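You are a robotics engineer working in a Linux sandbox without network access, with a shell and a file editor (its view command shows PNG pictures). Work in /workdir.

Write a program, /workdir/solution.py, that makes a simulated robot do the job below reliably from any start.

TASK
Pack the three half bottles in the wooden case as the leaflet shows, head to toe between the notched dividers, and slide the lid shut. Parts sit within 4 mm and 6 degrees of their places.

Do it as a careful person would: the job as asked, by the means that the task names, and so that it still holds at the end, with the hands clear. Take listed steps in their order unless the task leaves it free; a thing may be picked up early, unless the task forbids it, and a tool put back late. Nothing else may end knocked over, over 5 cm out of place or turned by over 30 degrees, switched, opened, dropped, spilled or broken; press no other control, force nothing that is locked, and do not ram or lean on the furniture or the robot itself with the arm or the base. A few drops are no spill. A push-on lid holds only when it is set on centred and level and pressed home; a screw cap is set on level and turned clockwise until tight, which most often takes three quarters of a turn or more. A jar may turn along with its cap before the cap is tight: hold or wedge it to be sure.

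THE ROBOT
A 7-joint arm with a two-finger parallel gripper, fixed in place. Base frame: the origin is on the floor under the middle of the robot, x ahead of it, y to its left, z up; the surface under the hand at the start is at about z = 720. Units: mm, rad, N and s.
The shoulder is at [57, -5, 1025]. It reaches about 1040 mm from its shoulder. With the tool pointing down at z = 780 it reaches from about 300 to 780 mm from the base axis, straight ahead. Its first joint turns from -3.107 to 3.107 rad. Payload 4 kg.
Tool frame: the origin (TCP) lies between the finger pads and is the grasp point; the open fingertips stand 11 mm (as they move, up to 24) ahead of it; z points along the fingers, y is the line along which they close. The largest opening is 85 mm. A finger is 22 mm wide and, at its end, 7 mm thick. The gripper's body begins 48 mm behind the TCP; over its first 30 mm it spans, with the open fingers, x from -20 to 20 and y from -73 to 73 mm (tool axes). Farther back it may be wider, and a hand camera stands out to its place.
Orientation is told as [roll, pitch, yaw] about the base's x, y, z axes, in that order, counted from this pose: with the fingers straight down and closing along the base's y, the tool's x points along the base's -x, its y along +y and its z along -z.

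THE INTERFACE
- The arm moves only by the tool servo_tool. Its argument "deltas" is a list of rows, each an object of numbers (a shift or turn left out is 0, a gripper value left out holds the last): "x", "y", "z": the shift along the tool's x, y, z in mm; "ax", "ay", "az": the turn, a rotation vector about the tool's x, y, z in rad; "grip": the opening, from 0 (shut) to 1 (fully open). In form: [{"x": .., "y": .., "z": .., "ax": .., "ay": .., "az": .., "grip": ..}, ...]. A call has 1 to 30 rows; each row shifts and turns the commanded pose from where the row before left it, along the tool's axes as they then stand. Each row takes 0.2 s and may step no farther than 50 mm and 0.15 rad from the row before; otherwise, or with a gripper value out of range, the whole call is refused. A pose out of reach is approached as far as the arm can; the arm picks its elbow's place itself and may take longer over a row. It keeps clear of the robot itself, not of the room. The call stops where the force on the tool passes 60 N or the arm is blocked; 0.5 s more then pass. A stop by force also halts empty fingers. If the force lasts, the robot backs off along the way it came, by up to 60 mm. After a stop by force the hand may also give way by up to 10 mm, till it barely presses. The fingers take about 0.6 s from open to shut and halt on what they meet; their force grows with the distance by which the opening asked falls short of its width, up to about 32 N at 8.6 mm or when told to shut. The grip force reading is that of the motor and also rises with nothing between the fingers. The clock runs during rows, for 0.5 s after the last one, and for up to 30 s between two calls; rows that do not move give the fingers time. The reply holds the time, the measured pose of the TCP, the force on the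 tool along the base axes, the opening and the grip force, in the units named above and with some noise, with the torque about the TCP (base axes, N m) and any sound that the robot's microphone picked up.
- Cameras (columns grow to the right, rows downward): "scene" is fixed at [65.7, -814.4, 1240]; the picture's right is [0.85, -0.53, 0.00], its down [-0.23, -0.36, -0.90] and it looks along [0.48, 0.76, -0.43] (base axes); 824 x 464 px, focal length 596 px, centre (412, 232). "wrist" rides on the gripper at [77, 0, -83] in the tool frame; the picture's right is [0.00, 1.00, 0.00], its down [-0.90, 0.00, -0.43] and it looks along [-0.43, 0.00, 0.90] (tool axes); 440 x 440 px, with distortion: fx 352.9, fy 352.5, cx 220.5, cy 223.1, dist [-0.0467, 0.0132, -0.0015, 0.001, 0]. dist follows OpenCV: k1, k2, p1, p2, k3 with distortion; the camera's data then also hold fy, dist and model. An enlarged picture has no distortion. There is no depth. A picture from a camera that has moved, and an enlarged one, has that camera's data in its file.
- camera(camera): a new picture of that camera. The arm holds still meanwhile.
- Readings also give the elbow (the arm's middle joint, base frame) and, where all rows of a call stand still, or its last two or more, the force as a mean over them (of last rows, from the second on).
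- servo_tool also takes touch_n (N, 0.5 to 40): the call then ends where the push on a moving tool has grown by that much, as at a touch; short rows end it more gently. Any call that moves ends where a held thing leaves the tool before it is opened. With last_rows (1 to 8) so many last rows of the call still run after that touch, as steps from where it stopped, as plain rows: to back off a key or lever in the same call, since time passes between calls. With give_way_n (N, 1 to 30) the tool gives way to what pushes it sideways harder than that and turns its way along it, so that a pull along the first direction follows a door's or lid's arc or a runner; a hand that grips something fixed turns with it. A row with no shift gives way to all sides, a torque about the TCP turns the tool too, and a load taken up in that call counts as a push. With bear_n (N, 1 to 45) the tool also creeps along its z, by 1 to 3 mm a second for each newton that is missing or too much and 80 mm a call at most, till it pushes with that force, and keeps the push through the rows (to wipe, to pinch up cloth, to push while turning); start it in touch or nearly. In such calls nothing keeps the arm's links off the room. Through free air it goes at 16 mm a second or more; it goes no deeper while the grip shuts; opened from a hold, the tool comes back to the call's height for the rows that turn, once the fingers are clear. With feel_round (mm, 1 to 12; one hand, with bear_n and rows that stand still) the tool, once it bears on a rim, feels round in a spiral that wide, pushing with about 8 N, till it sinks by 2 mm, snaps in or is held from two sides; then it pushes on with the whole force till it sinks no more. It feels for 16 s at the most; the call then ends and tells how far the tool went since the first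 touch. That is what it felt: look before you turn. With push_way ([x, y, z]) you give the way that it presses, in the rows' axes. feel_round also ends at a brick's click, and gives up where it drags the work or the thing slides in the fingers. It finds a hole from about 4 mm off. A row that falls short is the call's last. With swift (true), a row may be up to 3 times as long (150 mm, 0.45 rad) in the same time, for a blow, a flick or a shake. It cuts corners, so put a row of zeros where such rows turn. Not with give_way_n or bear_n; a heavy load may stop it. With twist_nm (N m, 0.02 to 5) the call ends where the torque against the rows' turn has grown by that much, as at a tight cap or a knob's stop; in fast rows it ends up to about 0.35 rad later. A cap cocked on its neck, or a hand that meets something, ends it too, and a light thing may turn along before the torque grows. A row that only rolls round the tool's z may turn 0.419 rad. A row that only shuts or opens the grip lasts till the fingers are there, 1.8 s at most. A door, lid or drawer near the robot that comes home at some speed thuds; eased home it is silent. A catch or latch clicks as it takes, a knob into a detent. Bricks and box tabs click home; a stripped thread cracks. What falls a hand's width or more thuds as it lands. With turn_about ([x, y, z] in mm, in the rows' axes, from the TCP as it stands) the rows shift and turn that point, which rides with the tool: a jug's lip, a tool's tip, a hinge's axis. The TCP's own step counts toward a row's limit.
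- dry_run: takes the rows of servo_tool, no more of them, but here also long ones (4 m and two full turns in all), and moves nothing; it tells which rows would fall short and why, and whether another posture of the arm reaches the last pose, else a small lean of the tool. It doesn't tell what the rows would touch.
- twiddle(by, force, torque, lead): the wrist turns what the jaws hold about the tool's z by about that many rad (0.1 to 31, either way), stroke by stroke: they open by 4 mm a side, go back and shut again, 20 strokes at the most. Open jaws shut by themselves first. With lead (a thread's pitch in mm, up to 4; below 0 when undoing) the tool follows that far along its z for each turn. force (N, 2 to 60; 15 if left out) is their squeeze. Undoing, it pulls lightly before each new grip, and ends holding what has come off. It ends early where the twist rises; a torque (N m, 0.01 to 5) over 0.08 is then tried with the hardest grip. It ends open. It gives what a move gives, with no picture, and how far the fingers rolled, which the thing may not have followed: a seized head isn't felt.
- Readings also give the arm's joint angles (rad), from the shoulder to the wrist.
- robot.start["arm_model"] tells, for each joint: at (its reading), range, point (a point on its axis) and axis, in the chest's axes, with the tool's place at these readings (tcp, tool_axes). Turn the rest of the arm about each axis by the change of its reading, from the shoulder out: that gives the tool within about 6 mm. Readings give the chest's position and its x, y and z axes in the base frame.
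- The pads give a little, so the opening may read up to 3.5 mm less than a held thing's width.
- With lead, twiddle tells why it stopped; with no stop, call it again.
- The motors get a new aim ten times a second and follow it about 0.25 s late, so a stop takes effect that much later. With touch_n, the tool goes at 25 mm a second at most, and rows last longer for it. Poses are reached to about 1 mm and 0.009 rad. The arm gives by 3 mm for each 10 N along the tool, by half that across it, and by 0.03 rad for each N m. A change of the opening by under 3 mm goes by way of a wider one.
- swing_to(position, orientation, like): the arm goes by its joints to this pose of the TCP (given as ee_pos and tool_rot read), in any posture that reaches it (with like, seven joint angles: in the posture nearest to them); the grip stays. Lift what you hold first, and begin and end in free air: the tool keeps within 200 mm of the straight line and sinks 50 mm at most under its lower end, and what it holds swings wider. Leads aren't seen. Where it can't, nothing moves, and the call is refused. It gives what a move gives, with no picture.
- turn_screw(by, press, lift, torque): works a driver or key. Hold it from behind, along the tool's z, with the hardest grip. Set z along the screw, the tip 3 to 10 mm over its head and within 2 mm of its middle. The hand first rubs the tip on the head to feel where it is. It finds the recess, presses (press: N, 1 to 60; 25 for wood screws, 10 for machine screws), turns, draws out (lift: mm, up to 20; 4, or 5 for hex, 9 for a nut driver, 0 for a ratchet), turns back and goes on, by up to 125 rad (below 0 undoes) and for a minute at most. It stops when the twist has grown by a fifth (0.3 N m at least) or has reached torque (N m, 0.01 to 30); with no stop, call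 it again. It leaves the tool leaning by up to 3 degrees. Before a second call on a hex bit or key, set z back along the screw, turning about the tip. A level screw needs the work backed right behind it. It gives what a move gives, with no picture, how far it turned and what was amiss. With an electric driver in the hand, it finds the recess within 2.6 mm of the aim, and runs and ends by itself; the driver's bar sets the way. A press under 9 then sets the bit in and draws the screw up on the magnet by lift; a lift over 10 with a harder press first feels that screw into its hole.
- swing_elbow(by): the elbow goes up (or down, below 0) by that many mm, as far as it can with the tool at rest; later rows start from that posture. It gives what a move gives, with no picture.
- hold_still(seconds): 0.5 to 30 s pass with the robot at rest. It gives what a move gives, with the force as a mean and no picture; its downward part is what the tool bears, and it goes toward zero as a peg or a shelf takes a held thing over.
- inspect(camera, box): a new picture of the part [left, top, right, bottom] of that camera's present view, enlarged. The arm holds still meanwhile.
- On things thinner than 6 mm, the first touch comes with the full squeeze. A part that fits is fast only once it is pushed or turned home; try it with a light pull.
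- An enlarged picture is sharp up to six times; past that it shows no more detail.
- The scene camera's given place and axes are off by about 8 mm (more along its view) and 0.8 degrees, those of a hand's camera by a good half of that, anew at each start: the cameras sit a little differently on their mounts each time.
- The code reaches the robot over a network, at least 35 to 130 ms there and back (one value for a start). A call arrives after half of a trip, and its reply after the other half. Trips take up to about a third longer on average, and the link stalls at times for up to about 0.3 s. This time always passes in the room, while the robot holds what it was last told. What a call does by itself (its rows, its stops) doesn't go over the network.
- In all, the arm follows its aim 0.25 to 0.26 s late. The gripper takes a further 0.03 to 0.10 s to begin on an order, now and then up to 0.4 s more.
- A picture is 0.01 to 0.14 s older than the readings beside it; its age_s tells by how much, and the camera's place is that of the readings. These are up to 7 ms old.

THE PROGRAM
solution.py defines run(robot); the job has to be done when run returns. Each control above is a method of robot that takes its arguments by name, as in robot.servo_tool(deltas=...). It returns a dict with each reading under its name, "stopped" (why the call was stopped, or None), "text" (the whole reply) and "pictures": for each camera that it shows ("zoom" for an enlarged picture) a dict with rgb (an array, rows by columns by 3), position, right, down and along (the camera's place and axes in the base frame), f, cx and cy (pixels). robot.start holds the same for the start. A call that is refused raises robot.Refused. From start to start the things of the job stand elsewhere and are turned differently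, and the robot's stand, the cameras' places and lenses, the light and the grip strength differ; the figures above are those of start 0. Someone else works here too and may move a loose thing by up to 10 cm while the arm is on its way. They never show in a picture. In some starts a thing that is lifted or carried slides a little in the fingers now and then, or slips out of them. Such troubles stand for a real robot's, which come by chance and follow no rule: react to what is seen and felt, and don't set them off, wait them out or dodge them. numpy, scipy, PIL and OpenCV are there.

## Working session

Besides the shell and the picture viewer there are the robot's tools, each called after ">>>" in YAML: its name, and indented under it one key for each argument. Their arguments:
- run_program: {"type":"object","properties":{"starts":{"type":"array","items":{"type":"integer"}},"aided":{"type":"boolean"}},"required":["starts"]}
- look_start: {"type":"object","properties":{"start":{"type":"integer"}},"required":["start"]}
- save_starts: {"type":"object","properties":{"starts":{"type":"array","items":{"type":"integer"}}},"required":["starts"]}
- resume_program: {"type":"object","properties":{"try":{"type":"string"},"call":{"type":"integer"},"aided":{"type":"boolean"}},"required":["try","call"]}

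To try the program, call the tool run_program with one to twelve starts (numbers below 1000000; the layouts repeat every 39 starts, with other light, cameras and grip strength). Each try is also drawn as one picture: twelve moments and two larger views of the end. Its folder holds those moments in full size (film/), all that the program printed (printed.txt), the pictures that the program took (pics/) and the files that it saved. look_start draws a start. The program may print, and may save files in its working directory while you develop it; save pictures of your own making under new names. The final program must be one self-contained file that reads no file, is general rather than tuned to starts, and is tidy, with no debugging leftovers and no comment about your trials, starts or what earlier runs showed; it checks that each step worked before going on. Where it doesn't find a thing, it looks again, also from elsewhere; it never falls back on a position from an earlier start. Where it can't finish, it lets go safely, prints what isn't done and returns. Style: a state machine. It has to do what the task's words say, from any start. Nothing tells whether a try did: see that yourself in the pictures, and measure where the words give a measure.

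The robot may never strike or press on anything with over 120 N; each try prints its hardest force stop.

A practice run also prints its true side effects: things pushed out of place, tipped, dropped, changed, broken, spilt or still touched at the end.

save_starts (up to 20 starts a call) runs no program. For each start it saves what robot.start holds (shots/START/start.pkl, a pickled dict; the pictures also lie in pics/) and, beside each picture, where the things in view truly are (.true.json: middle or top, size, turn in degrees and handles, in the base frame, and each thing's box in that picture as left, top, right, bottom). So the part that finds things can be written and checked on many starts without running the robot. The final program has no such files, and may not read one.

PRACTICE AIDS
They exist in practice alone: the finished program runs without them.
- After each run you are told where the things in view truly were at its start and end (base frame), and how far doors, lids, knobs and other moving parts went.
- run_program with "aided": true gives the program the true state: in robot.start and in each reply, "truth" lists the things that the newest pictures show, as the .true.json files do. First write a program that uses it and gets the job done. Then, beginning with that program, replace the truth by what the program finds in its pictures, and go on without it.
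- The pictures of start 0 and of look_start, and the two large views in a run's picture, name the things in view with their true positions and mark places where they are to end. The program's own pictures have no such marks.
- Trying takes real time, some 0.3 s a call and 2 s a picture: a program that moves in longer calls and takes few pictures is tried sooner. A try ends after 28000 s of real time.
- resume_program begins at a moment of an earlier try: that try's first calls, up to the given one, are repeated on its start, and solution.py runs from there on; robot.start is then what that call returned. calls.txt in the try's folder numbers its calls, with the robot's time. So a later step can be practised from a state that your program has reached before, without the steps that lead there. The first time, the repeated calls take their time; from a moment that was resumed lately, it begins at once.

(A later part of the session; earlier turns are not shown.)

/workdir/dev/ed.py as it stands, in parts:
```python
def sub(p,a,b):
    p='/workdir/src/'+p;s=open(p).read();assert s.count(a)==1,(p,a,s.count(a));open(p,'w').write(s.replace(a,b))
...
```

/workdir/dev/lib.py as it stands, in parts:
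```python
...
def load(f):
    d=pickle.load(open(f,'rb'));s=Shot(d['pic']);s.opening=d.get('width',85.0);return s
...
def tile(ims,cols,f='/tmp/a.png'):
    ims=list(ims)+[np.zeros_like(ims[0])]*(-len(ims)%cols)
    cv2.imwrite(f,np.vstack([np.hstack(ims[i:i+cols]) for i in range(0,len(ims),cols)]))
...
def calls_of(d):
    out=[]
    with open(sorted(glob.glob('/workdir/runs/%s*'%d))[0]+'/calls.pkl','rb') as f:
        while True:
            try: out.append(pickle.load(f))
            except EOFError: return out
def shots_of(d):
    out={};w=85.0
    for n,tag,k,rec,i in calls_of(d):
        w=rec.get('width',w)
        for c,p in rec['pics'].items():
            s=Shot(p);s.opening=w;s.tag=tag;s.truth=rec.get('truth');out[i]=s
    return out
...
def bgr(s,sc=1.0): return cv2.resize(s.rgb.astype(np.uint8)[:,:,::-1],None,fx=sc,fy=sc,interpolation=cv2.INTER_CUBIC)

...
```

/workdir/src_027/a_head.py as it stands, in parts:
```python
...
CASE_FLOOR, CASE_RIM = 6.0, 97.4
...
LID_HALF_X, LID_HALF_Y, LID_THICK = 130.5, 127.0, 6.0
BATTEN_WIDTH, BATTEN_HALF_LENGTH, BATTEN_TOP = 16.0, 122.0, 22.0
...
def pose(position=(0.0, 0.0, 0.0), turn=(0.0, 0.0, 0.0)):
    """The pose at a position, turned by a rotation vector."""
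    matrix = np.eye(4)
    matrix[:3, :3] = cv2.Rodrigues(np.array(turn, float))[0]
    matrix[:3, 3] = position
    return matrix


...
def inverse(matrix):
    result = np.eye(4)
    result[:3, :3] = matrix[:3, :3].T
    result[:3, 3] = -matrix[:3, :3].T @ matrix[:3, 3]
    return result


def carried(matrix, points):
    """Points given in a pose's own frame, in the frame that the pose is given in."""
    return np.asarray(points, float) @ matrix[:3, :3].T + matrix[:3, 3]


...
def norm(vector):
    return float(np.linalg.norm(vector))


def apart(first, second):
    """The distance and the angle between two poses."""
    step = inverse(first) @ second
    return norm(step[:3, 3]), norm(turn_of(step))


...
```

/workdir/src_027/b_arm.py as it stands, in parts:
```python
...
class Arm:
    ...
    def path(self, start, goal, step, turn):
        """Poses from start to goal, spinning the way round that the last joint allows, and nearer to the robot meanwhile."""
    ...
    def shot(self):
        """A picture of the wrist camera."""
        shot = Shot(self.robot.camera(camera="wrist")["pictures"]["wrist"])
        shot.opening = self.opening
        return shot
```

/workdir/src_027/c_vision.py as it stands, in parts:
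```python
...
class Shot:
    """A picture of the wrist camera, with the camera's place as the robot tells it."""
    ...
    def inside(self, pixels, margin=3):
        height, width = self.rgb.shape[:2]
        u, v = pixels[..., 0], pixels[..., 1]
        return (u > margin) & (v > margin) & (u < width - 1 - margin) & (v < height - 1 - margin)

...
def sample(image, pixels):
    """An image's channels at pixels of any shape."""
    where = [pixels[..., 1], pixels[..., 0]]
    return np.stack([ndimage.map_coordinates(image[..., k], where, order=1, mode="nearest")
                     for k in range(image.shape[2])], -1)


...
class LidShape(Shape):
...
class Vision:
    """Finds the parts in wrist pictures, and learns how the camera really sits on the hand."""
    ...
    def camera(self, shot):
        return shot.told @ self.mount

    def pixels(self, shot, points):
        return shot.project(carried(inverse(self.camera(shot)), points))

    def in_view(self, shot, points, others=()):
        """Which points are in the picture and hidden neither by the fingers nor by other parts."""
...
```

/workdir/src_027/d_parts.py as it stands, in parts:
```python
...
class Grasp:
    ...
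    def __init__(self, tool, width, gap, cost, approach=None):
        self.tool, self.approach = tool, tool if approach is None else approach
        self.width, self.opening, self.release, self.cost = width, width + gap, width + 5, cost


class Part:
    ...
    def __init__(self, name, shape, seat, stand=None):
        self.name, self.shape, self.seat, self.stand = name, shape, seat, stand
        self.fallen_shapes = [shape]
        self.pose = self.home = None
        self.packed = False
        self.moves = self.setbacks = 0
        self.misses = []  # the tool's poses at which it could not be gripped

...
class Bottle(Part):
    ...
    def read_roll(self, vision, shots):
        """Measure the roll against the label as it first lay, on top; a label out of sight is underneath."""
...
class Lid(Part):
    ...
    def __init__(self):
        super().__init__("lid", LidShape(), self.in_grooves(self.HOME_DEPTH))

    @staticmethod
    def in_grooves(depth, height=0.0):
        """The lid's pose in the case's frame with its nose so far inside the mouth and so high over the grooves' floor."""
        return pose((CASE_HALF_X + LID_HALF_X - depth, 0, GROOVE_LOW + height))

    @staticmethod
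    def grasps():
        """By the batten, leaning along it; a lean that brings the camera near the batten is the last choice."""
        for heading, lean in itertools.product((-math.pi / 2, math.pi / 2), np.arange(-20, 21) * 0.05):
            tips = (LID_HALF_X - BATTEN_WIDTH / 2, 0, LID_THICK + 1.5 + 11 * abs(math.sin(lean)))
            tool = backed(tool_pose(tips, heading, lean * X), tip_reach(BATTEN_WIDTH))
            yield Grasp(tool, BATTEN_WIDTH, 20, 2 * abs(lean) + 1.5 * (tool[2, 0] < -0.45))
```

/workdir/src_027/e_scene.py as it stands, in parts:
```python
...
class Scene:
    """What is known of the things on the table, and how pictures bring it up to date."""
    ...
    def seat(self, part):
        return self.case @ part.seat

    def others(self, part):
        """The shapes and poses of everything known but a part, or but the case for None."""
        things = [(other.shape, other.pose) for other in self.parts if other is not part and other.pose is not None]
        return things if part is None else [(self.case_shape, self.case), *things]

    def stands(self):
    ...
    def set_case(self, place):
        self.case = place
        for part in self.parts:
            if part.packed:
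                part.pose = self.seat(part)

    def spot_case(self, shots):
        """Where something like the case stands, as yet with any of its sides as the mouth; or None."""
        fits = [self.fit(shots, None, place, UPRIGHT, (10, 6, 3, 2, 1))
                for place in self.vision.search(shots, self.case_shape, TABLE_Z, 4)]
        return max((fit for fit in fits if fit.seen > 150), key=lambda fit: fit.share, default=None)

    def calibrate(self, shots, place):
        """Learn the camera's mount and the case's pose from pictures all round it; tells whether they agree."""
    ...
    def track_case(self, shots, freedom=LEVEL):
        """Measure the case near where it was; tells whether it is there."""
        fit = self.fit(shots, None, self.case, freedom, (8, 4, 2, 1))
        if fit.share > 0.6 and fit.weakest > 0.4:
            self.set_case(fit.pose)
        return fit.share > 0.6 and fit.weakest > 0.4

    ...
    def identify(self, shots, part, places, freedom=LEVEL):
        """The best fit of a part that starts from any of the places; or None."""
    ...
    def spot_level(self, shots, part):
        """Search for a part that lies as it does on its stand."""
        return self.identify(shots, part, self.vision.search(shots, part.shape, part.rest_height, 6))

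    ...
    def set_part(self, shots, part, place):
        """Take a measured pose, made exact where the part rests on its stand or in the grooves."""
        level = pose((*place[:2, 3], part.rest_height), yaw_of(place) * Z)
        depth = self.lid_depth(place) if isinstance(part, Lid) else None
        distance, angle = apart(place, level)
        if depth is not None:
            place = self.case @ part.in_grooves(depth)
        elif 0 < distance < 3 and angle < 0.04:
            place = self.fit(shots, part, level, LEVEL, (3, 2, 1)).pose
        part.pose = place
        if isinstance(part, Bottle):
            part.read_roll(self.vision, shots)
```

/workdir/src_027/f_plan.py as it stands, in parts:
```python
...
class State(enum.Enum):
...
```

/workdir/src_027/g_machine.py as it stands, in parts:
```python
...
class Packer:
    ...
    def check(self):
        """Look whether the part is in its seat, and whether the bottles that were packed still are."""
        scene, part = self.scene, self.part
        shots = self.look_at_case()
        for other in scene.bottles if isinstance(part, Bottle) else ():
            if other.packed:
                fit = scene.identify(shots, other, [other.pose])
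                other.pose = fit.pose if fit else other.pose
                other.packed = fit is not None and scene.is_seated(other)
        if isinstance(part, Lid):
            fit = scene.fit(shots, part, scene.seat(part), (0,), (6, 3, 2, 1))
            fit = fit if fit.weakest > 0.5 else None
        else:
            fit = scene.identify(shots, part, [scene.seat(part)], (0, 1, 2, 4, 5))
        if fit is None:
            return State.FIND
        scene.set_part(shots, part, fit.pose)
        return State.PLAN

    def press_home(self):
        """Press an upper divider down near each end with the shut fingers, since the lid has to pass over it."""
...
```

```bash
cd /workdir; cat dev/ed.py; cat > /tmp/e1.py <<'E'
exec(open('/workdir/dev/ed.py').read())
sub('d_parts.py','''        super().__init__("lid", LidShape(), self.in_grooves(self.HOME_DEPTH))
''','''        super().__init__("lid", LidShape(), self.in_grooves(self.HOME_DEPTH))
        self.label = None

    @staticmethod
    def print_at(vision, shot, place, before=0, behind=0):
        """The print on the top of a lid at a pose, as from straight above, with some room before and behind it."""
        x, y = np.meshgrid(np.arange(-75 - before, 76 + behind), np.arange(-60, 61))
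        grey = sample(shot.rgb, vision.pixels(shot, carried(place, np.dstack([x, y, np.full(x.shape, LID_THICK)]))))[..., 1] + 10
        return ndimage.gaussian_filter(grey, 1.5) / ndimage.gaussian_filter(grey, 6.0) - 1

    def read_depth(self, vision, shots, case):
        """How deep it is in the grooves by where its print is, or None unless all pictures show that over the case."""
        before, behind = 10, 100
        matches = np.vstack([cv2.matchTemplate(self.print_at(vision, shot, case @ self.seat, before, behind), self.label,
                                               cv2.TM_CCOEFF_NORMED) for shot in shots])
        gaps = matches.argmax(1) - before
        _p('    lid print', matches.max(1).round(2), gaps)  #DBG
        return self.HOME_DEPTH - gaps.mean() if matches.max(1).min() > 0.45 and np.ptp(gaps) <= 2 else None
''')
sub('e_scene.py','''            part.read_roll(self.vision, shots)
''','''            part.read_roll(self.vision, shots)
        elif isinstance(part, Lid) and part.label is None:
            part.label = part.print_at(self.vision, shots[0], place)
''')
sub('e_scene.py','''        return things if part is None else [(self.case_shape, self.case), *things]
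''','''        if part is not None:
            return [(self.case_shape, self.case), *things]
        # Once the lid has been handled, it may hide the case's mouth wherever it is thought to be.
        return [*things, (self.lid.shape, self.case @ self.lid.in_grooves(200))] if self.lid.moves else things
''')
sub('g_machine.py','''        if isinstance(part, Lid):
            fit = scene.fit(shots, part, scene.seat(part), (0,), (6, 3, 2, 1))
            fit = fit if fit.weakest > 0.5 else None
        else:
            fit = scene.identify(shots, part, [scene.seat(part)], (0, 1, 2, 4, 5))
        if fit is None:
            return State.FIND
        scene.set_part(shots, part, fit.pose)
        return State.PLAN
''','''        if isinstance(part, Lid):
            depth = part.label is not None and part.read_depth(scene.vision, shots, scene.case)
            place = scene.case @ part.in_grooves(depth) if depth else None
        else:
            fit = scene.identify(shots, part, [scene.seat(part)], (0, 1, 2, 4, 5))
            place = fit and fit.pose
        if place is None:
            return State.FIND
        scene.set_part(shots, part, place)
        return State.PLAN
''')
E
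python3 /tmp/e1.py
cat > dev/off.py <<'E'
exec(open('/workdir/dev/lib.py').read())
import json,os
from PIL import Image
def pics_of(run):
    out={}
    for f in sorted(glob.glob('/workdir/runs/%s/pics/*_wrist.png'%run)):
        d=json.load(open(f[:-3]+'json')); d['rgb']=np.array(Image.open(f).convert('RGB')); s=Shot(d); s.opening=85.0
        out[int(os.path.basename(f).split('_')[0])]=s
    return dict(sorted(out.items()))
def surveyed(run,S):
    cache='/tmp/sv_%s.pkl'%run; sc=Scene(); L=list(S.values())
    if os.path.exists(cache):
        sc.vision.mount,sc.vision.wood,sc.case,sc.lid.pose=pickle.load(open(cache,'rb')); return sc
    f=sc.spot_case(L[1:4]); assert sc.calibrate(L[1:9],f.pose)
    sc.lid.pose=sc.spot_level(L[1:4],sc.lid).pose
    pickle.dump((sc.vision.mount,sc.vision.wood,sc.case,sc.lid.pose),open(cache,'wb')); return sc
def aim(s,z):
    c=s.told; d=c[:3,:3]@np.array([0,-0.13,1]); return c[:3,3]+d*(z-c[2,3])/d[2]
E
cat > /tmp/l1.py <<'E'
exec(open('/workdir/dev/off.py').read())
for st in sys.argv[1:]:
    run='027_start'+st; S=pics_of(run); sc=surveyed(run,S); lid=sc.lid; ids=list(S)
    k=[i for i in ids[12:] if norm(aim(S[i],746)-lid.pose[:3,3])<10][0]
    fit=sc.identify([S[k]],lid,[lid.pose]); sc.set_part([S[k]],lid,fit.pose); lid.moves=1
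    for p in sc.parts[:-1]: p.packed=True
    sc.set_case(sc.case)
    print(run,'lid find',k)
    mid=carried(sc.case,(CASE_RIM-20)*Z); n=0
    for a,b in zip(ids,ids[1:]):
        if a>k-60 and norm(aim(S[a],mid[2])-mid-55*Y)<14 and norm(aim(S[b],mid[2])-mid+55*Y)<14 and n<5:
            n+=1; log=[]
            _p=lambda *x: log.append(' '.join(map(str,x)).strip())
            ok=sc.track_case([S[a],S[b]]); d=lid.read_depth(sc.vision,[S[a],S[b]],sc.case)
            print('  ',a,ok,sc.case[:2,3].round(1),d,' | '.join(log))
E
(python3 /tmp/l1.py 195 224 221 197 200 203 > /tmp/o1 2>&1 & python3 /tmp/l1.py 205 207 214 222 227 231 > /tmp/o2 2>&1; wait); cat /tmp/o1 /tmp/o2
```

```text
def sub(p,a,b):
    p='/workdir/src/'+p;s=open(p).read();assert s.count(a)==1,(p,a,s.count(a));open(p,'w').write(s.replace(a,b))
def cut(p,a,b,new):
    p='/workdir/src/'+p;s=open(p).read();assert s.count(a)==1,(p,a,s.count(a));i=s.index(a);j=s.index(b,i) if b else len(s);open(p,'w').write(s[:i]+new+s[j:])
027_start195 lid find 400
   344 True [566.7   3.5] None fit case  share 0.98/580 wk 0.97 d | lid print [0.11 0.09] [96 79]
   387 True [566.5   3.4] None fit case  share 0.99/581 wk 0.99 d | lid print [0.11 0.05] [58 79]
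   440 True [566.8   3.3] 262.5 fit case  share 0.99/576 wk 0.98 d | lid print [0.97 0.96] [ 0 -1]
027_start224 lid find 402
   344 True [555.1  11.2] None fit case  share 1.00/546 wk 1.00 d | lid print [0.12 0.09] [95 81]
   389 True [554.9  11.3] None fit case  share 1.00/553 wk 0.99 d | lid print [0.11 0.05] [58 81]
   485 True [556.3  11.7] None fit case  share 0.77/550 wk 0.52 d | lid print [0.11 0.05] [59 80]
   566 True [555.1  11.3] None fit case  share 1.00/550 wk 1.00 d | lid print [0.11 0.05] [57 58]
027_start221 lid find 386
   332 True [544.  107.6] None fit case  share 0.91/521 wk 0.88 d | lid print [0.07 0.04] [59  6]
   374 True [543.8 107.8] None fit case  share 0.91/523 wk 0.89 d | lid print [0.08 0.05] [60 65]
   431 True [544.2 107.5] 262.0 fit case  share 0.99/526 wk 0.98 d | lid print [0.97 0.97] [0 0]
027_start197 lid find 427
   371 True [686.   50.5] None fit case  share 0.93/562 wk 0.92 d | lid print [0.05 0.06] [88 32]
   414 True [686.1  50.5] None fit case  share 0.95/557 wk 0.94 d | lid print [0.04 0.07] [65 33]
   458 True [686.   50.3] 255.0 fit case  share 0.99/562 wk 0.97 d | lid print [0.94 0.98] [7 7]
   481 False [686.   50.3] 242.0 fit case  share 0.63/550 wk 0.10 d | lid print [0.97 0.98] [20 20]
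   492 False [686.   50.3] 242.0 fit case  share 0.64/560 wk 0.19 d | lid print [0.97 0.97] [20 20]
027_start200 lid find 512
   457 True [613.8   8.6] None fit case  share 0.90/561 wk 0.88 d | lid print [0.05 0.08] [66 33]
   499 True [613.7   8.8] None fit case  share 0.92/564 wk 0.91 d | lid print [0.05 0.09] [66 33]
   556 True [613.7   8.9] 262.0 fit case  share 0.98/563 wk 0.96 d | lid print [0.96 0.99] [0 0]
027_start203 lid find 430
   376 True [686.6  -5.9] None fit case  share 0.94/559 wk 0.93 d | lid print [0.04 0.07] [86 31]
   417 True [686.6  -5.8] None fit case  share 0.96/558 wk 0.94 d | lid print [0.03 0.07] [21 32]
   505 True [686.6  -5.7] 236.0 fit case  share 0.83/547 wk 0.70 d | lid print [0.78 0.86] [27 25]
   593 True [686.5  -5.7] None fit case  share 0.83/557 wk 0.70 d | lid print [0.54 0.57] [29 26]
   620 True [686.4  -5.5] 262.0 fit case  share 0.73/556 wk 0.67 d | lid print [0.77 0.76] [ 1 -1]
027_start205 lid find 615
   563 True [622.9 152.2] None fit case  share 0.93/560 wk 0.90 d | lid print [0.05 0.07] [91 31]
   603 True [622.9 152.2] None fit case  share 0.93/562 wk 0.90 d | lid print [0.04 0.07] [66 33]
   654 True [622.9 152. ] 255.5 fit case  share 0.99/560 wk 0.98 d | lid print [0.97 0.98] [7 6]
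   677 True [621.7 154. ] 243.0 fit case  share 0.99/560 wk 0.98 d | lid print [0.98 0.98] [19 19]
   689 True [621.8 154. ] 243.0 fit case  share 1.00/561 wk 1.00 d | lid print [0.98 0.97] [19 19]
027_start207 lid find 782
   731 True [517.7  61.5] None fit case  share 0.94/552 wk 0.92 d | lid print [0.05 0.07] [69 33]
   770 True [517.9  61.7] None fit case  share 0.97/554 wk 0.97 d | lid print [0.05 0.07] [66 33]
   814 True [517.9  62. ] 262.0 fit case  share 0.99/554 wk 0.98 d | lid print [0.96 0.97] [0 0]
027_start214 lid find 471
   419 True [641.9  46.3] None fit case  share 0.93/562 wk 0.90 d | lid print [0.05 0.07] [86 31]
   458 True [641.8  46.4] None fit case  share 0.92/562 wk 0.89 d | lid print [0.03 0.07] [19 32]
   504 True [641.9  46.4] 262.5 fit case  share 0.99/562 wk 0.99 d | lid print [0.95 0.97] [ 0 -1]
027_start222 lid find 402
   346 True [586. 153.] None fit case  share 0.93/522 wk 0.92 d | lid print [0.05 0.08] [68 79]
   390 True [586.  153.2] None fit case  share 0.95/511 wk 0.93 d | lid print [0.04 0.06] [66 32]
   461 True [586.  153.1] None fit case  share 0.69/514 wk 0.53 d | lid print [0.76 0.75] [28 23]
   509 True [585.7 153.2] 262.0 fit case  share 1.00/525 wk 0.99 d | lid print [0.96 0.96] [0 0]
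027_start227 lid find 399
   344 True [662.9  10.8] None fit case  share 0.95/568 wk 0.93 d | lid print [0.06 0.07] [85 29]
   387 True [663.   10.8] None fit case  share 0.95/566 wk 0.94 d | lid print [0.05 0.08] [66 32]
   481 True [662.9  10.9] None fit case  share 0.83/565 wk 0.71 d | lid print [0.44 0.51] [25 22]
   567 True [662.8  10.8] None fit case  share 0.78/563 wk 0.64 d | lid print [0.25 0.29] [27 25]
   615 True [662.7  11. ] 262.5 fit case  share 1.00/554 wk 0.99 d | lid print [0.94 0.95] [ 0 -1]
027_start231 lid find 627
   576 True [566.9 154.4] None fit case  share 0.71/556 wk 0.49 d | lid print [0.05 0.06] [86 80]
   614 True [566.6 154.7] None fit case  share 0.86/553 wk 0.87 d | lid print [0.04 0.07] [65 32]
   675 True [567.  154.8] 257.0 fit case  share 0.98/553 wk 0.95 d | lid print [0.98 0.98] [5 5]
   690 True [566.9 154.9] 262.0 fit case  share 0.99/557 wk 0.96 d | lid print [0.95 0.94] [0 0]
```

```bash
cd /workdir; cat > /tmp/l2.py <<'E'
exec(open('/workdir/dev/off.py').read())
ims=[]
for st in ('195','207','221'):
    run='027_start'+st; S=pics_of(run); sc=surveyed(run,S)
    c=[]
    for i,s in S.items():
        if i>400: break
        for sg in (-1,1):
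            p=carried(sc.case,(133,sg*124,87)); eye=carried(inverse(sc.case),sc.vision.camera(s)[:3,3]); d=eye-(133,sg*124,87)
            uv=sc.vision.pixels(s,p)
            if s.inside(uv,25) and sc.vision.in_view(s,p[None])[0] and -sg*d[1]>0: c.append((-sg*d[1]/norm(d)**2,i,sg,uv,norm(d)))
    c.sort(key=lambda x:-x[0])
    for _,i,sg,uv,dist in c[:4]:
        k=dist/352*8; M=np.float32([[k,0,200-k*uv[0]],[0,k,200-k*uv[1]]])
        im=cv2.warpAffine(bgr(S[i]),M,(400,400),flags=cv2.INTER_CUBIC); cv2.putText(im,'%s:%d d%d'%(st,i,dist),(4,16),0,0.6,(0,255,0),2); ims.append(im)
tile(ims,4)
E
python3 /tmp/l2.py; for f in runs/02[2-6]*/dbg.txt; do n=$(grep -n "entered at" $f | tail -1 | cut -d: -f1); [ -n "$n" ] && { echo "$f $(sed -n ${n}p $f)"; sed -n "$((n+1)),$((n+12))p" $f | awk '/^    at /{print; exit} {print}' | sed -e 's/ *send [0-9]* t [0-9.]* \[[^]]*\] \[[^]]*\]//' -e 's/ T .* w / w/' -e 's/q \[[^]]*\]//' -e 's/stopped in row \([0-9]*\).*/STOP\1/' | tr '\n' '|' | cut -c1-330; echo; }; done | head -24
```

```text
runs/022_start100/dbg.txt     entered at 5.0
 F [0.3, -0.2, -1.0] w16.1 42.2  | F [-0.1, -0.3, -1.2] w16.1 43.1  | F [0.4, 1.3, 0.2] w16.1 43.4  | F [0.9, 0.1, -0.9] w16.1 42.7  STOP9| F [-0.3, 1.3, 2.1] w16.1 42.6  STOP9| F [-0.2, -0.9, 4.0] w16.1 42.8  | F [1.9, -6.0, -1.2] w16.1 43.1  |    at [-0.4  0.9  1.6] [-2.3  0.1 -0.1]|

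runs/022_start105/dbg.txt     entered at 6.5
 F [1.0, 0.1, -1.4] w16.1 27.8  | F [1.0, -0.6, -1.0] w16.1 27.3  | F [1.0, -0.3, -0.2] w16.1 27.8  | F [2.0, -0.9, -0.3] w16.1 27.8  STOP13| F [-0.5, -0.4, -1.9] w16.1 28.1  | F [0.2, -0.5, -1.9] w16.1 27.7  STOP15|    at [ 0.  -0.7  2. ] [-0.6  0.3  0.1]|

runs/022_start117/dbg.txt     entered at 6.5
 F [-0.3, -0.7, -0.9] w15.9 29.8  | F [0.3, -0.1, -1.6] w15.9 30.0  | F [1.1, 0.2, -1.4] w15.9 29.6  | F [-0.7, 0.9, -1.6] w15.9 29.4  | F [-0.3, 0.0, -1.5] w15.9 29.9  STOP14|    at [-0.   0.4  2.3] [0.2 0.2 0.1]|

runs/022_start119/dbg.txt     entered at 9.5
 F [-0.4, 0.1, -2.4] w16.0 20.9  | F [-1.2, -1.2, -1.7] w16.0 20.7  | F [-1.5, -0.9, -1.0] w16.0 20.4  STOP19| F [-0.4, 0.1, -0.6] w16.0 20.6  | F [-0.3, 0.7, -1.4] w16.0 21.0  | F [0.6, -5.6, -0.6] w16.0 20.6  |    at [-0.3  1.4  0.4] [ 1.1 -0.2 -0.1]|

runs/022_start124/dbg.txt     entered at 5.0
 F [-0.7, 0.9, -1.0] w16.0 43.5  | F [-0.6, -0.3, -0.7] w16.0 43.6  | F [-0.6, -0.2, -1.5] w16.0 43.5  | F [0.0, -0.3, -2.0] w16.0 44.0  | F [0.0, -1.0, -1.7] w16.0 43.9  STOP15|    at [-0.2 -0.4  1.8] [-0.  -0.   0.1]|

runs/022_start125/dbg.txt     entered at 6.5
 F [0.3, -0.6, -1.6] w16.0 32.4  | F [1.2, 0.2, -1.3] w16.0 32.4  | F [-0.3, -0.2, -1.3] w16.0 33.2  | F [-0.3, 0.5, -1.9] w16.0 32.5  | F [-0.2, 0.1, -1.2] w16.0 33.1  STOP16|    at [0.3 0.5 2.4] [0.8 0.8 0.2]|

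runs/022_start127/dbg.txt     entered at 8.0
 F [-0.4, -0.1, -1.1] w15.8 27.8  | F [0.1, -0.7, 0.4] w15.8 28.4  | F [0.8, 0.2, 1.4] w15.8 27.5  | F [-0.5, -1.3, -0.1] w15.8 28.1  STOP10| F [-2.9, -1.5, 2.7] w15.8 27.8  | F [-0.5, 0.1, 0.3] w15.8 28.0  STOP11|    at [ 1.8  0.1 -1.1] [ 3.6 -0.8  0.6]|

runs/022_start129/dbg.txt     entered at 5.0
 F [0.7, -1.2, -1.7] w16.1 35.9  | F [0.0, 0.2, -1.7] w16.1 35.6  | F [-0.2, -0.7, -1.5] w16.1 36.0  | F [2.5, -0.9, -1.0] w16.1 35.7  | F [0.8, -0.5, -1.3] w16.1 35.3  STOP15|    at [ 0.  -0.5  0.6] [-0.   0.  -0.1]|
```

View /tmp/a.png

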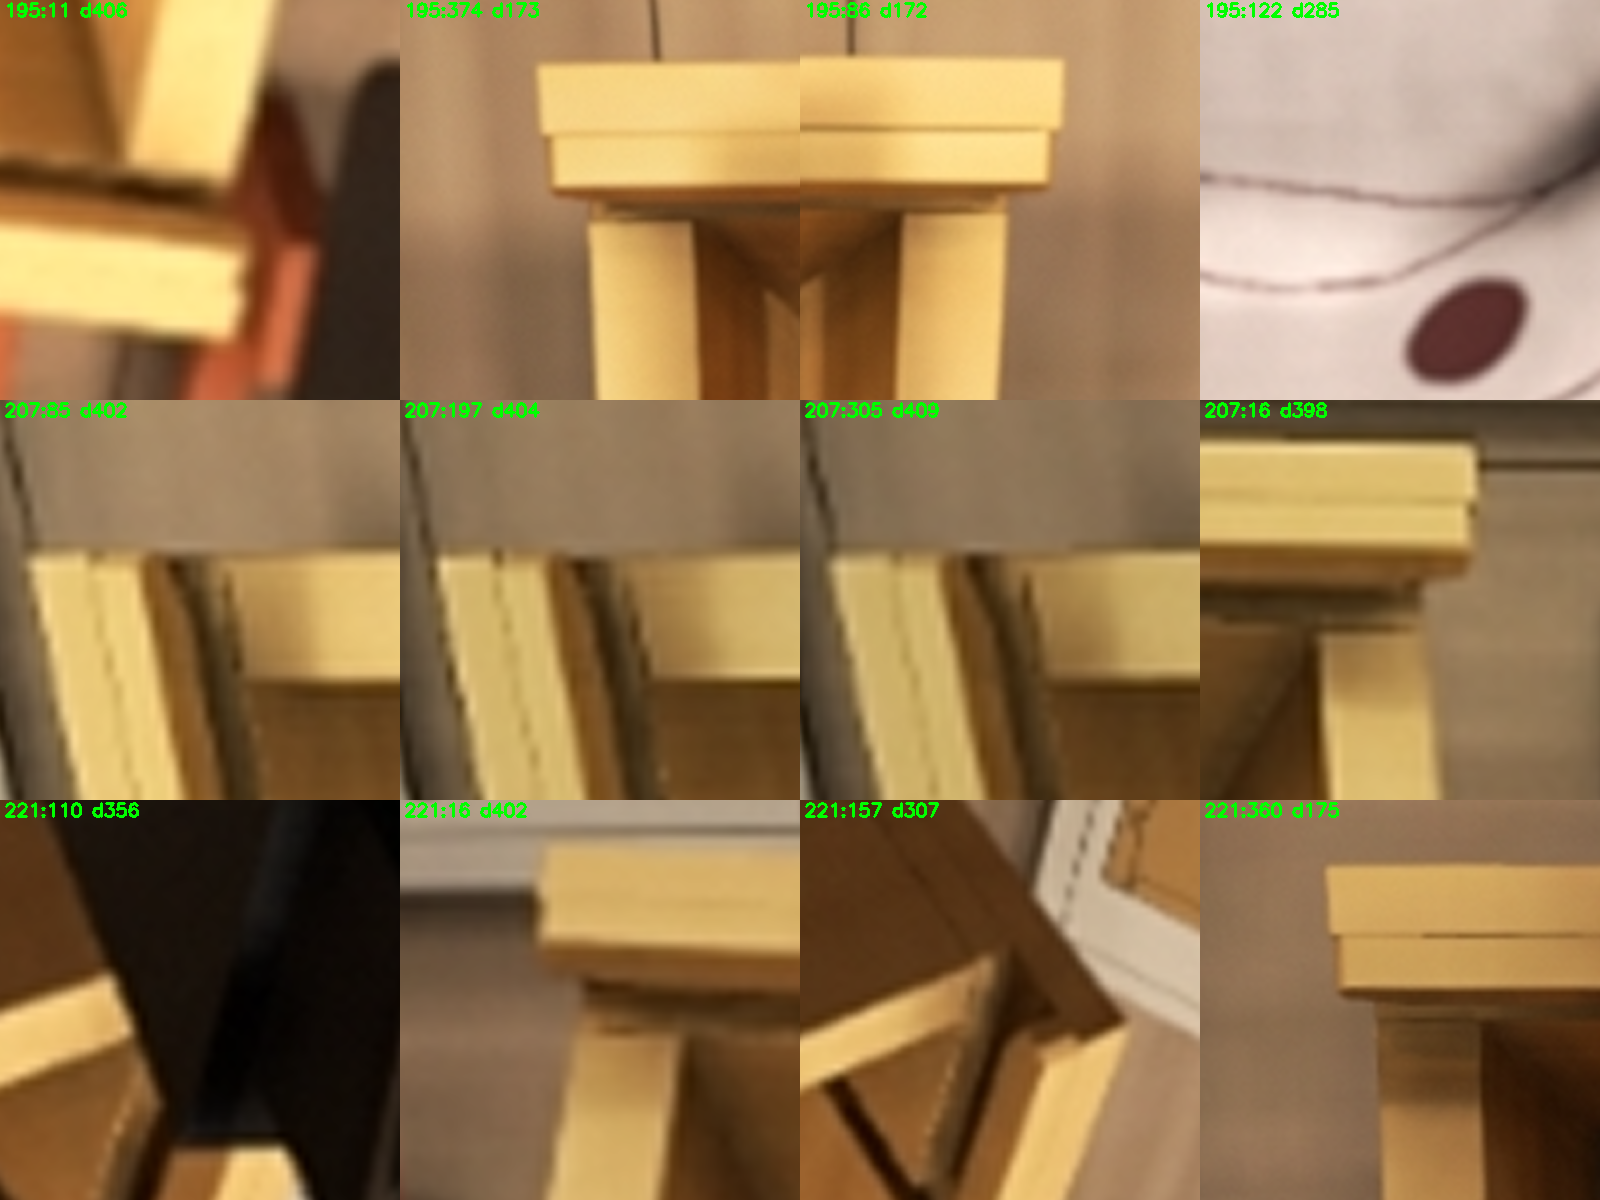

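```bash
cd /workdir; ls -la runs/*/calls.pkl 2>/dev/null | awk '{print $5,$9}' | tail -40 | tr '\n' ' '; cat > /tmp/l3.py <<'E'
exec(open('/workdir/dev/lib.py').read())
import os
ims=[]
for f in sorted(glob.glob('/workdir/runs/0[12]*/calls.pkl'))[::-1]:
    run=f.split('/')[-2]
    try: S=shots_of(run)
    except Exception as e: continue
    L=[(i,s) for i,s in S.items() if 'lid' in s.tag and s.opening<20 and s.rgb.shape[0]==440]
    if L: print(run,[(i,s.tag) for i,s in L])
    for i,s in L:
        if len(ims)<8: im=bgr(s); cv2.putText(im,'%s:%d'%(run,i),(4,16),0,0.6,(0,255,0),2); ims.append(im)
tile(ims,4)
E
python3 /tmp/l3.py
```

```text
8250185 runs/009_start15/calls.pkl 136814 runs/010_start15/calls.pkl 95836 runs/011_start15/calls.pkl 12426960 runs/012_start15/calls.pkl 586000 runs/013_start15/calls.pkl 3515029 runs/014_start12/calls.pkl 21241177 runs/014_start15/calls.pkl 3515141 runs/014_start2/calls.pkl 3514547 runs/014_start26/calls.pkl 33665464 runs/015_start12/calls.pkl 35444871 runs/015_start15/calls.pkl 7045256 runs/015_start2/calls.pkl 38394469 runs/015_start26/calls.pkl 4689591 runs/016_start0/calls.pkl 12295460 runs/016_start15/calls.pkl 28338804 runs/017_start41/calls.pkl 25387575 runs/017_start42/calls.pkl 11747140 runs/017_start47/calls.pkl 28333708 runs/017_start49/calls.pkl 25956326 runs/017_start58/calls.pkl 32515498 runs/017_start59/calls.pkl 40447861 runs/018_start79/calls.pkl 40420521 runs/019_start42/calls.pkl 39810468 runs/019_start51/calls.pkl 29928545 runs/020_start27/calls.pkl 31589 runs/021_start27/calls.pkl 40016233 runs/022_start117/calls.pkl 40002297 runs/022_start124/calls.pkl 39998654 runs/026_start26/calls.pkl 40009117 runs/026_start29/calls.pkl 022_start124 [(291, 'PICK lid')]
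022_start117 [(299, 'PICK lid')]
019_start51 [(281, 'PICK lid')]
019_start42 [(298, 'PICK lid')]
018_start79 [(298, 'PICK lid')]
016_start15 [(27, 'PICK lid'), (30, 'CARRY lid')]
```

View /tmp/a.png

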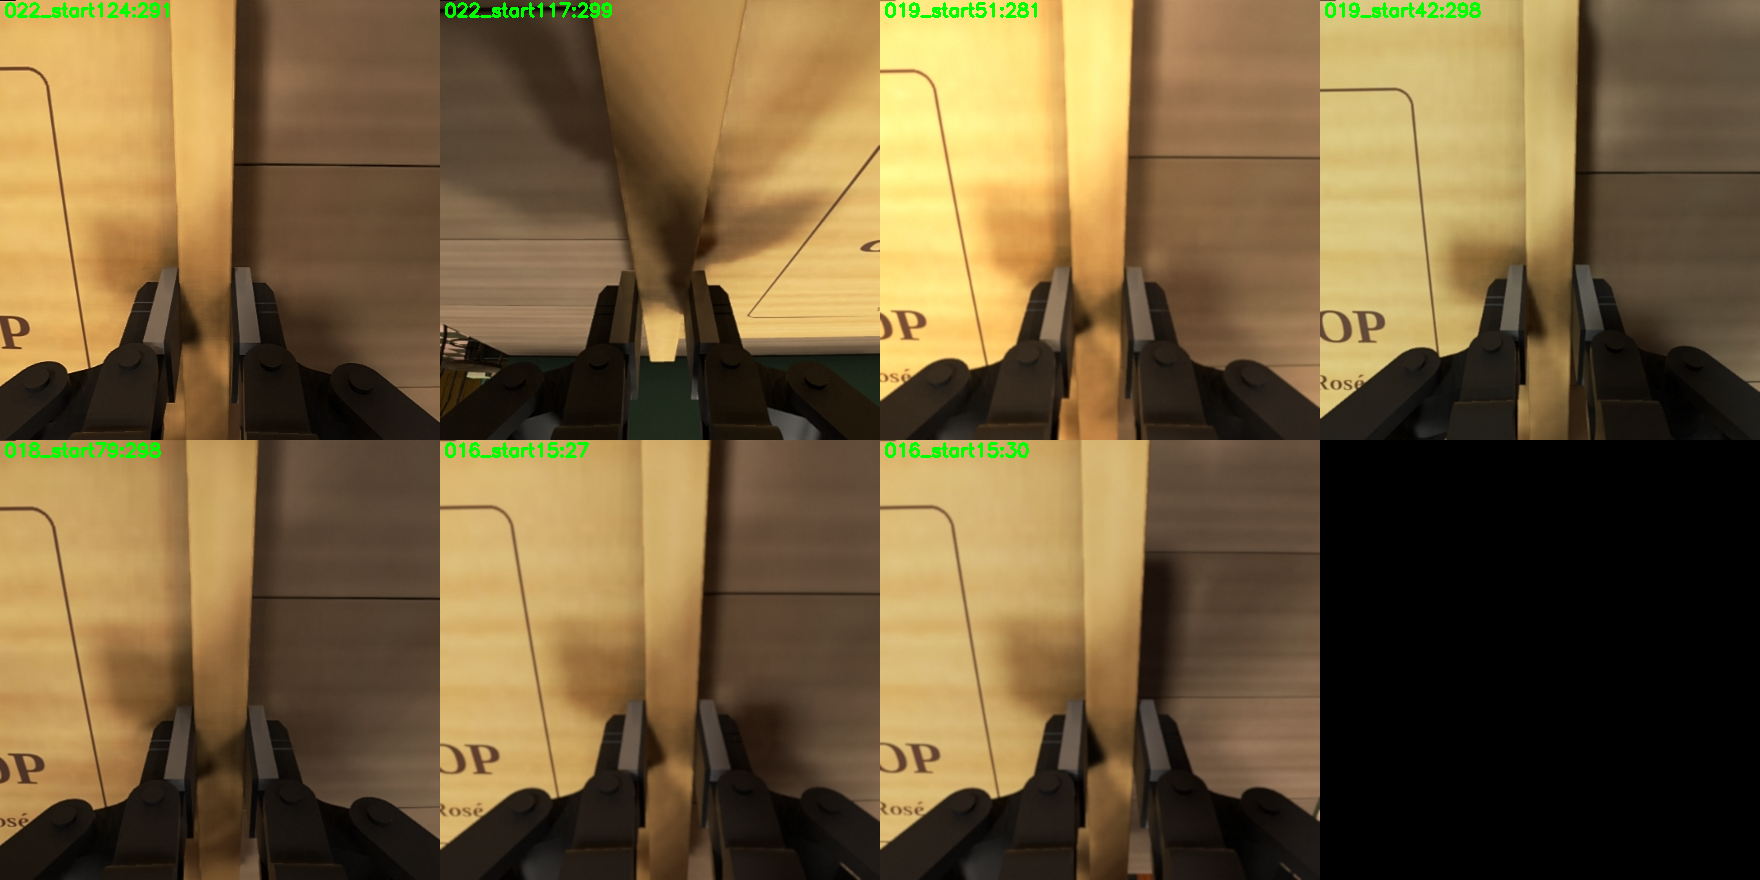

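```bash
cd /workdir; cat > /tmp/fol.py <<'E'
def detail(shot,blur):
    grey=np.log(shot.rgb[...,1]+10)
    return (cv2.GaussianBlur(grey,(0,0),blur)-cv2.GaussianBlur(grey,(0,0),2.5*blur))[...,None]
def follow(v,before,after,hold,verbose=False,prior=(0.15,3,4,0.05,0.05,0.004),blurs=(5,3,1.8,1.2)):
    """hold: lid in tool at `before`; returns hold at `after`"""
    x,y=np.meshgrid(np.arange(-40,106,0.8),np.arange(-110,110,0.8))
    pts=np.c_[x.ravel(),y.ravel(),np.full(x.size,LID_THICK)]
    ok=v.in_view(before,carried(before.tool@hold,pts))
    pts=pts[ndimage.binary_erosion(ok.reshape(x.shape),iterations=8).ravel()]
    grip=pose((LID_HALF_X-BATTEN_WIDTH/2,0,14)); size=np.array(prior); step=np.zeros(6)
    def held(s): return hold@grip@pose((s*size)[:3],(s*size)[3:])@inverse(grip)
    for blur in blurs:
        then=sample(detail(before,blur),v.pixels(before,carried(before.tool@hold,pts)))[:,0]; img=detail(after,blur)
        now=lambda s: sample(img,v.pixels(after,carried(after.tool@held(s),pts)))[:,0]
        for _ in range(4):
            n=now(step); miss=n-then; J=np.stack([(now(step+0.01*u)-n)/0.01 for u in np.eye(6)],1)
            sig=2.5*np.sqrt(np.mean(miss**2)); w=1/(sig**2+miss**2)/(2*blur**2)
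            H=J.T@(w[:,None]*J)+np.eye(6); step=step-np.linalg.solve(H,J.T@(w*miss)+step)
        if verbose:
            C=np.linalg.inv(H)*np.outer(size,size); a=np.array([0,0,1,0,253,0]); b=np.array([0,1,0,14,0,-253])
            print(blur,len(pts),(step*size)[:3].round(2),(1000*step*size)[3:].round(1),'corr %.3f'%np.corrcoef(n,then)[0,1],'nose z %.2f+-%.2f y %.2f+-%.2f roll+-%.1f'%(a@(step*size),np.sqrt(a@C@a),b@(step*size),np.sqrt(b@C@b),1000*np.sqrt(C[3,3])))
    return held(step),np.corrcoef(n,then)[0,1]
E
cat > /tmp/l4.py <<'E'
exec(open('/workdir/dev/lib.py').read()); exec(open('/tmp/fol.py').read())
import time
S=shots_of('016_start15'); v=Vision()
g=min(Lid.grasps(),key=lambda g: apart(S[27].tool@inverse(g.tool),pose((0,0,0),-math.pi/2*Z))[1])
t=time.time(); follow(v,S[27],S[30],inverse(g.tool),True); print(time.time()-t)
E
python3 /tmp/l4.py; grep -n "entered\|height" runs/016_start15/dbg.txt runs/016_start15/printed.txt | head
```

```text
5 5595 [ 0.02 -0.02 -1.05] [4.  4.8 0.3] corr 0.978 nose z 0.16+-3.67 y -0.04+-0.82 roll+-12.6
3 5595 [ 0.    0.03 -0.04] [-0.6 -8.1  0.7] corr 0.991 nose z -2.09+-1.22 y -0.16+-0.52 roll+-6.2
1.8 5595 [ 0.01 -0.    0.1 ] [ 0.2 -9.5  0.3] corr 0.996 nose z -2.29+-0.40 y -0.06+-0.19 roll+-2.1
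1.2 5595 [ 0.03 -0.05  0.15] [ 1.8 -9.6 -0.4] corr 0.996 nose z -2.28+-0.23 y 0.09+-0.09 roll+-1.0
0.19102168083190918
runs/016_start15/dbg.txt:127:    entered at 7.0
```

```bash
cd /workdir; python3 - <<'E'
for r,a,b in ((197,382,410),(205,564,599),(231,0,0),(195,0,0),(200,0,0),(207,0,0),(214,0,0),(221,0,0)):
    L=[l.split() for l in open('runs/027_start%d/calls.txt'%r) if l[0].isdigit()]
    t={int(l[0]):float(l[1]) for l in L}; n={int(l[0]):l[3] for l in L}
    if not a: b=max(t); a=b-(62 if r==231 else 40)
    print(r,a,' '.join('%.1f'%(t[i]-t[i-1]) if n[i]!='camera' else 'C' for i in range(a+1,b)))
E
cat > /tmp/l5.py <<'E'
exec(open('/workdir/dev/lib.py').read())
C=calls_of('022_start124')
for n,tag,k,rec,i in C:
    if 'SLIDE' in tag and rec.get('stopped'): print(i,rec['text'][:600].replace('\n',' | '))
E
python3 /tmp/l5.py | tail -2
```

```text
197 382 4.4 0.7 0.8 3.0 1.3 2.0 2.6 2.3 2.2 2.5 0.9 2.0 0.9 0.8 4.4 4.2 3.2 4.8 2.8 3.3 1.6 1.2 1.5 2.0 1.5 2.6 C
205 564 4.5 0.8 2.7 0.8 1.2 2.0 2.5 2.4 2.1 2.6 0.8 0.8 2.6 1.6 0.7 2.0 1.2 0.7 2.0 1.1 0.8 0.8 4.1 4.0 3.1 4.6 5.2 1.5 1.1 1.6 2.0 1.5 2.6 C
231 575 4.6 0.8 3.1 1.2 2.0 2.6 2.3 2.2 2.7 1.0 2.3 1.4 0.9 2.1 1.2 0.8 0.8 0.9 1.9 1.3 0.8 0.9 2.0 1.3 0.8 0.8 0.9 0.8 3.7 1.9 0.8 4.4 3.9 3.0 1.4 4.7 5.4 1.7 1.4 1.9 2.0 1.6 2.7 C 2.3 C 2.4 1.4 C 4.7 2.8 1.4 2.5 1.2 1.6 2.0 1.5 2.6 C 2.3 C
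195 355 1.8 1.3 C 4.6 0.7 2.8 0.8 1.3 2.0 2.6 6.7 5.0 2.1 2.6 0.9 2.1 1.4 0.8 3.2 2.0 0.7 0.8 0.8 0.8 0.7 4.2 4.4 3.2 4.5 5.3 3.1 1.4 1.6 1.9 1.4 5.2 C 2.2 C
200 468 0.8 1.3 2.0 2.6 2.7 2.2 2.6 0.9 0.8 0.8 2.4 1.3 0.8 2.2 1.2 0.8 0.7 2.2 1.2 0.8 2.3 1.3 0.8 0.8 0.8 4.1 4.2 3.2 4.8 5.4 3.9 1.1 1.6 2.0 1.4 2.6 C 2.2 C
207 725 2.8 4.6 2.1 1.6 4.0 C 2.6 1.4 C 4.5 2.8 1.2 2.0 2.5 2.2 2.2 2.6 0.9 1.9 1.2 0.8 0.8 0.8 0.8 4.4 4.4 3.1 4.9 2.1 4.0 2.6 1.0 1.6 1.9 1.4 2.6 C 2.2 C
214 417 4.4 2.2 1.6 3.8 C 2.7 1.4 C 4.6 3.0 1.2 2.0 2.6 2.4 2.2 2.6 0.9 2.4 1.4 0.8 2.3 1.2 0.8 2.2 1.3 4.1 4.3 3.2 4.6 5.2 3.4 1.2 1.6 2.0 1.6 2.6 C 2.2 C
221 346 1.2 2.0 2.6 6.8 2.6 2.4 2.6 0.9 0.8 3.0 1.6 0.8 0.9 2.0 1.3 0.8 2.1 1.2 0.8 0.8 3.4 1.8 1.0 0.8 4.2 4.1 3.2 4.8 5.5 3.2 1.2 1.6 2.1 1.4 6.6 0.8 C 2.2 C
310 time: 702.5 | ee_pos: [541.5, -384.0, 841.3] | tool_rot: [-0.002, 0.1, 3.124] | wrist_force: [0.1, -0.5, -0.4] | torque: [-0.2, 0.03, 0.03] | width: 16.0 | grip_force: 43.5 | joint angles: [-0.761, 0.859, -0.106, 1.22, 0.021, 0.99, 0.665] | elbow: [288.0, -220.7, 1299.7] | joints allow a turn about the tool's z of: [4.363, -2.967] | chest position: [-0.1, -0.1, 1024.7] | chest axes: [[1.0, 0.0, 0.0], [0.0, 1.0, 0.0], [0.0, 0.0, 1.0]] | stopped in row 8: the force on the tool changed by as much as was asked; the commanded pose now lies on the row's line, as far along as the tool got
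318 time: 729.8 | ee_pos: [546.4, -122.1, 836.8] | tool_rot: [0.0, 0.1, 3.123] | wrist_force: [0.0, -1.0, -1.7] | torque: [-0.21, 0.03, -0.06] | width: 16.0 | grip_force: 43.9 | joint angles: [-0.307, 0.63, -0.066, 1.719, 0.024, 0.696, 0.218] | elbow: [294.4, -77.3, 1363.6] | joints allow a turn about the tool's z of: [4.189, -3.665] | chest position: [-0.1, -0.1, 1024.7] | chest axes: [[1.0, 0.0, 0.0], [0.0, 1.0, 0.0], [0.0, 0.0, 1.0]] | stopped in row 15: the force on the tool changed by as much as was asked; the commanded pose now lies on the row's line, as far along as the tool got
```

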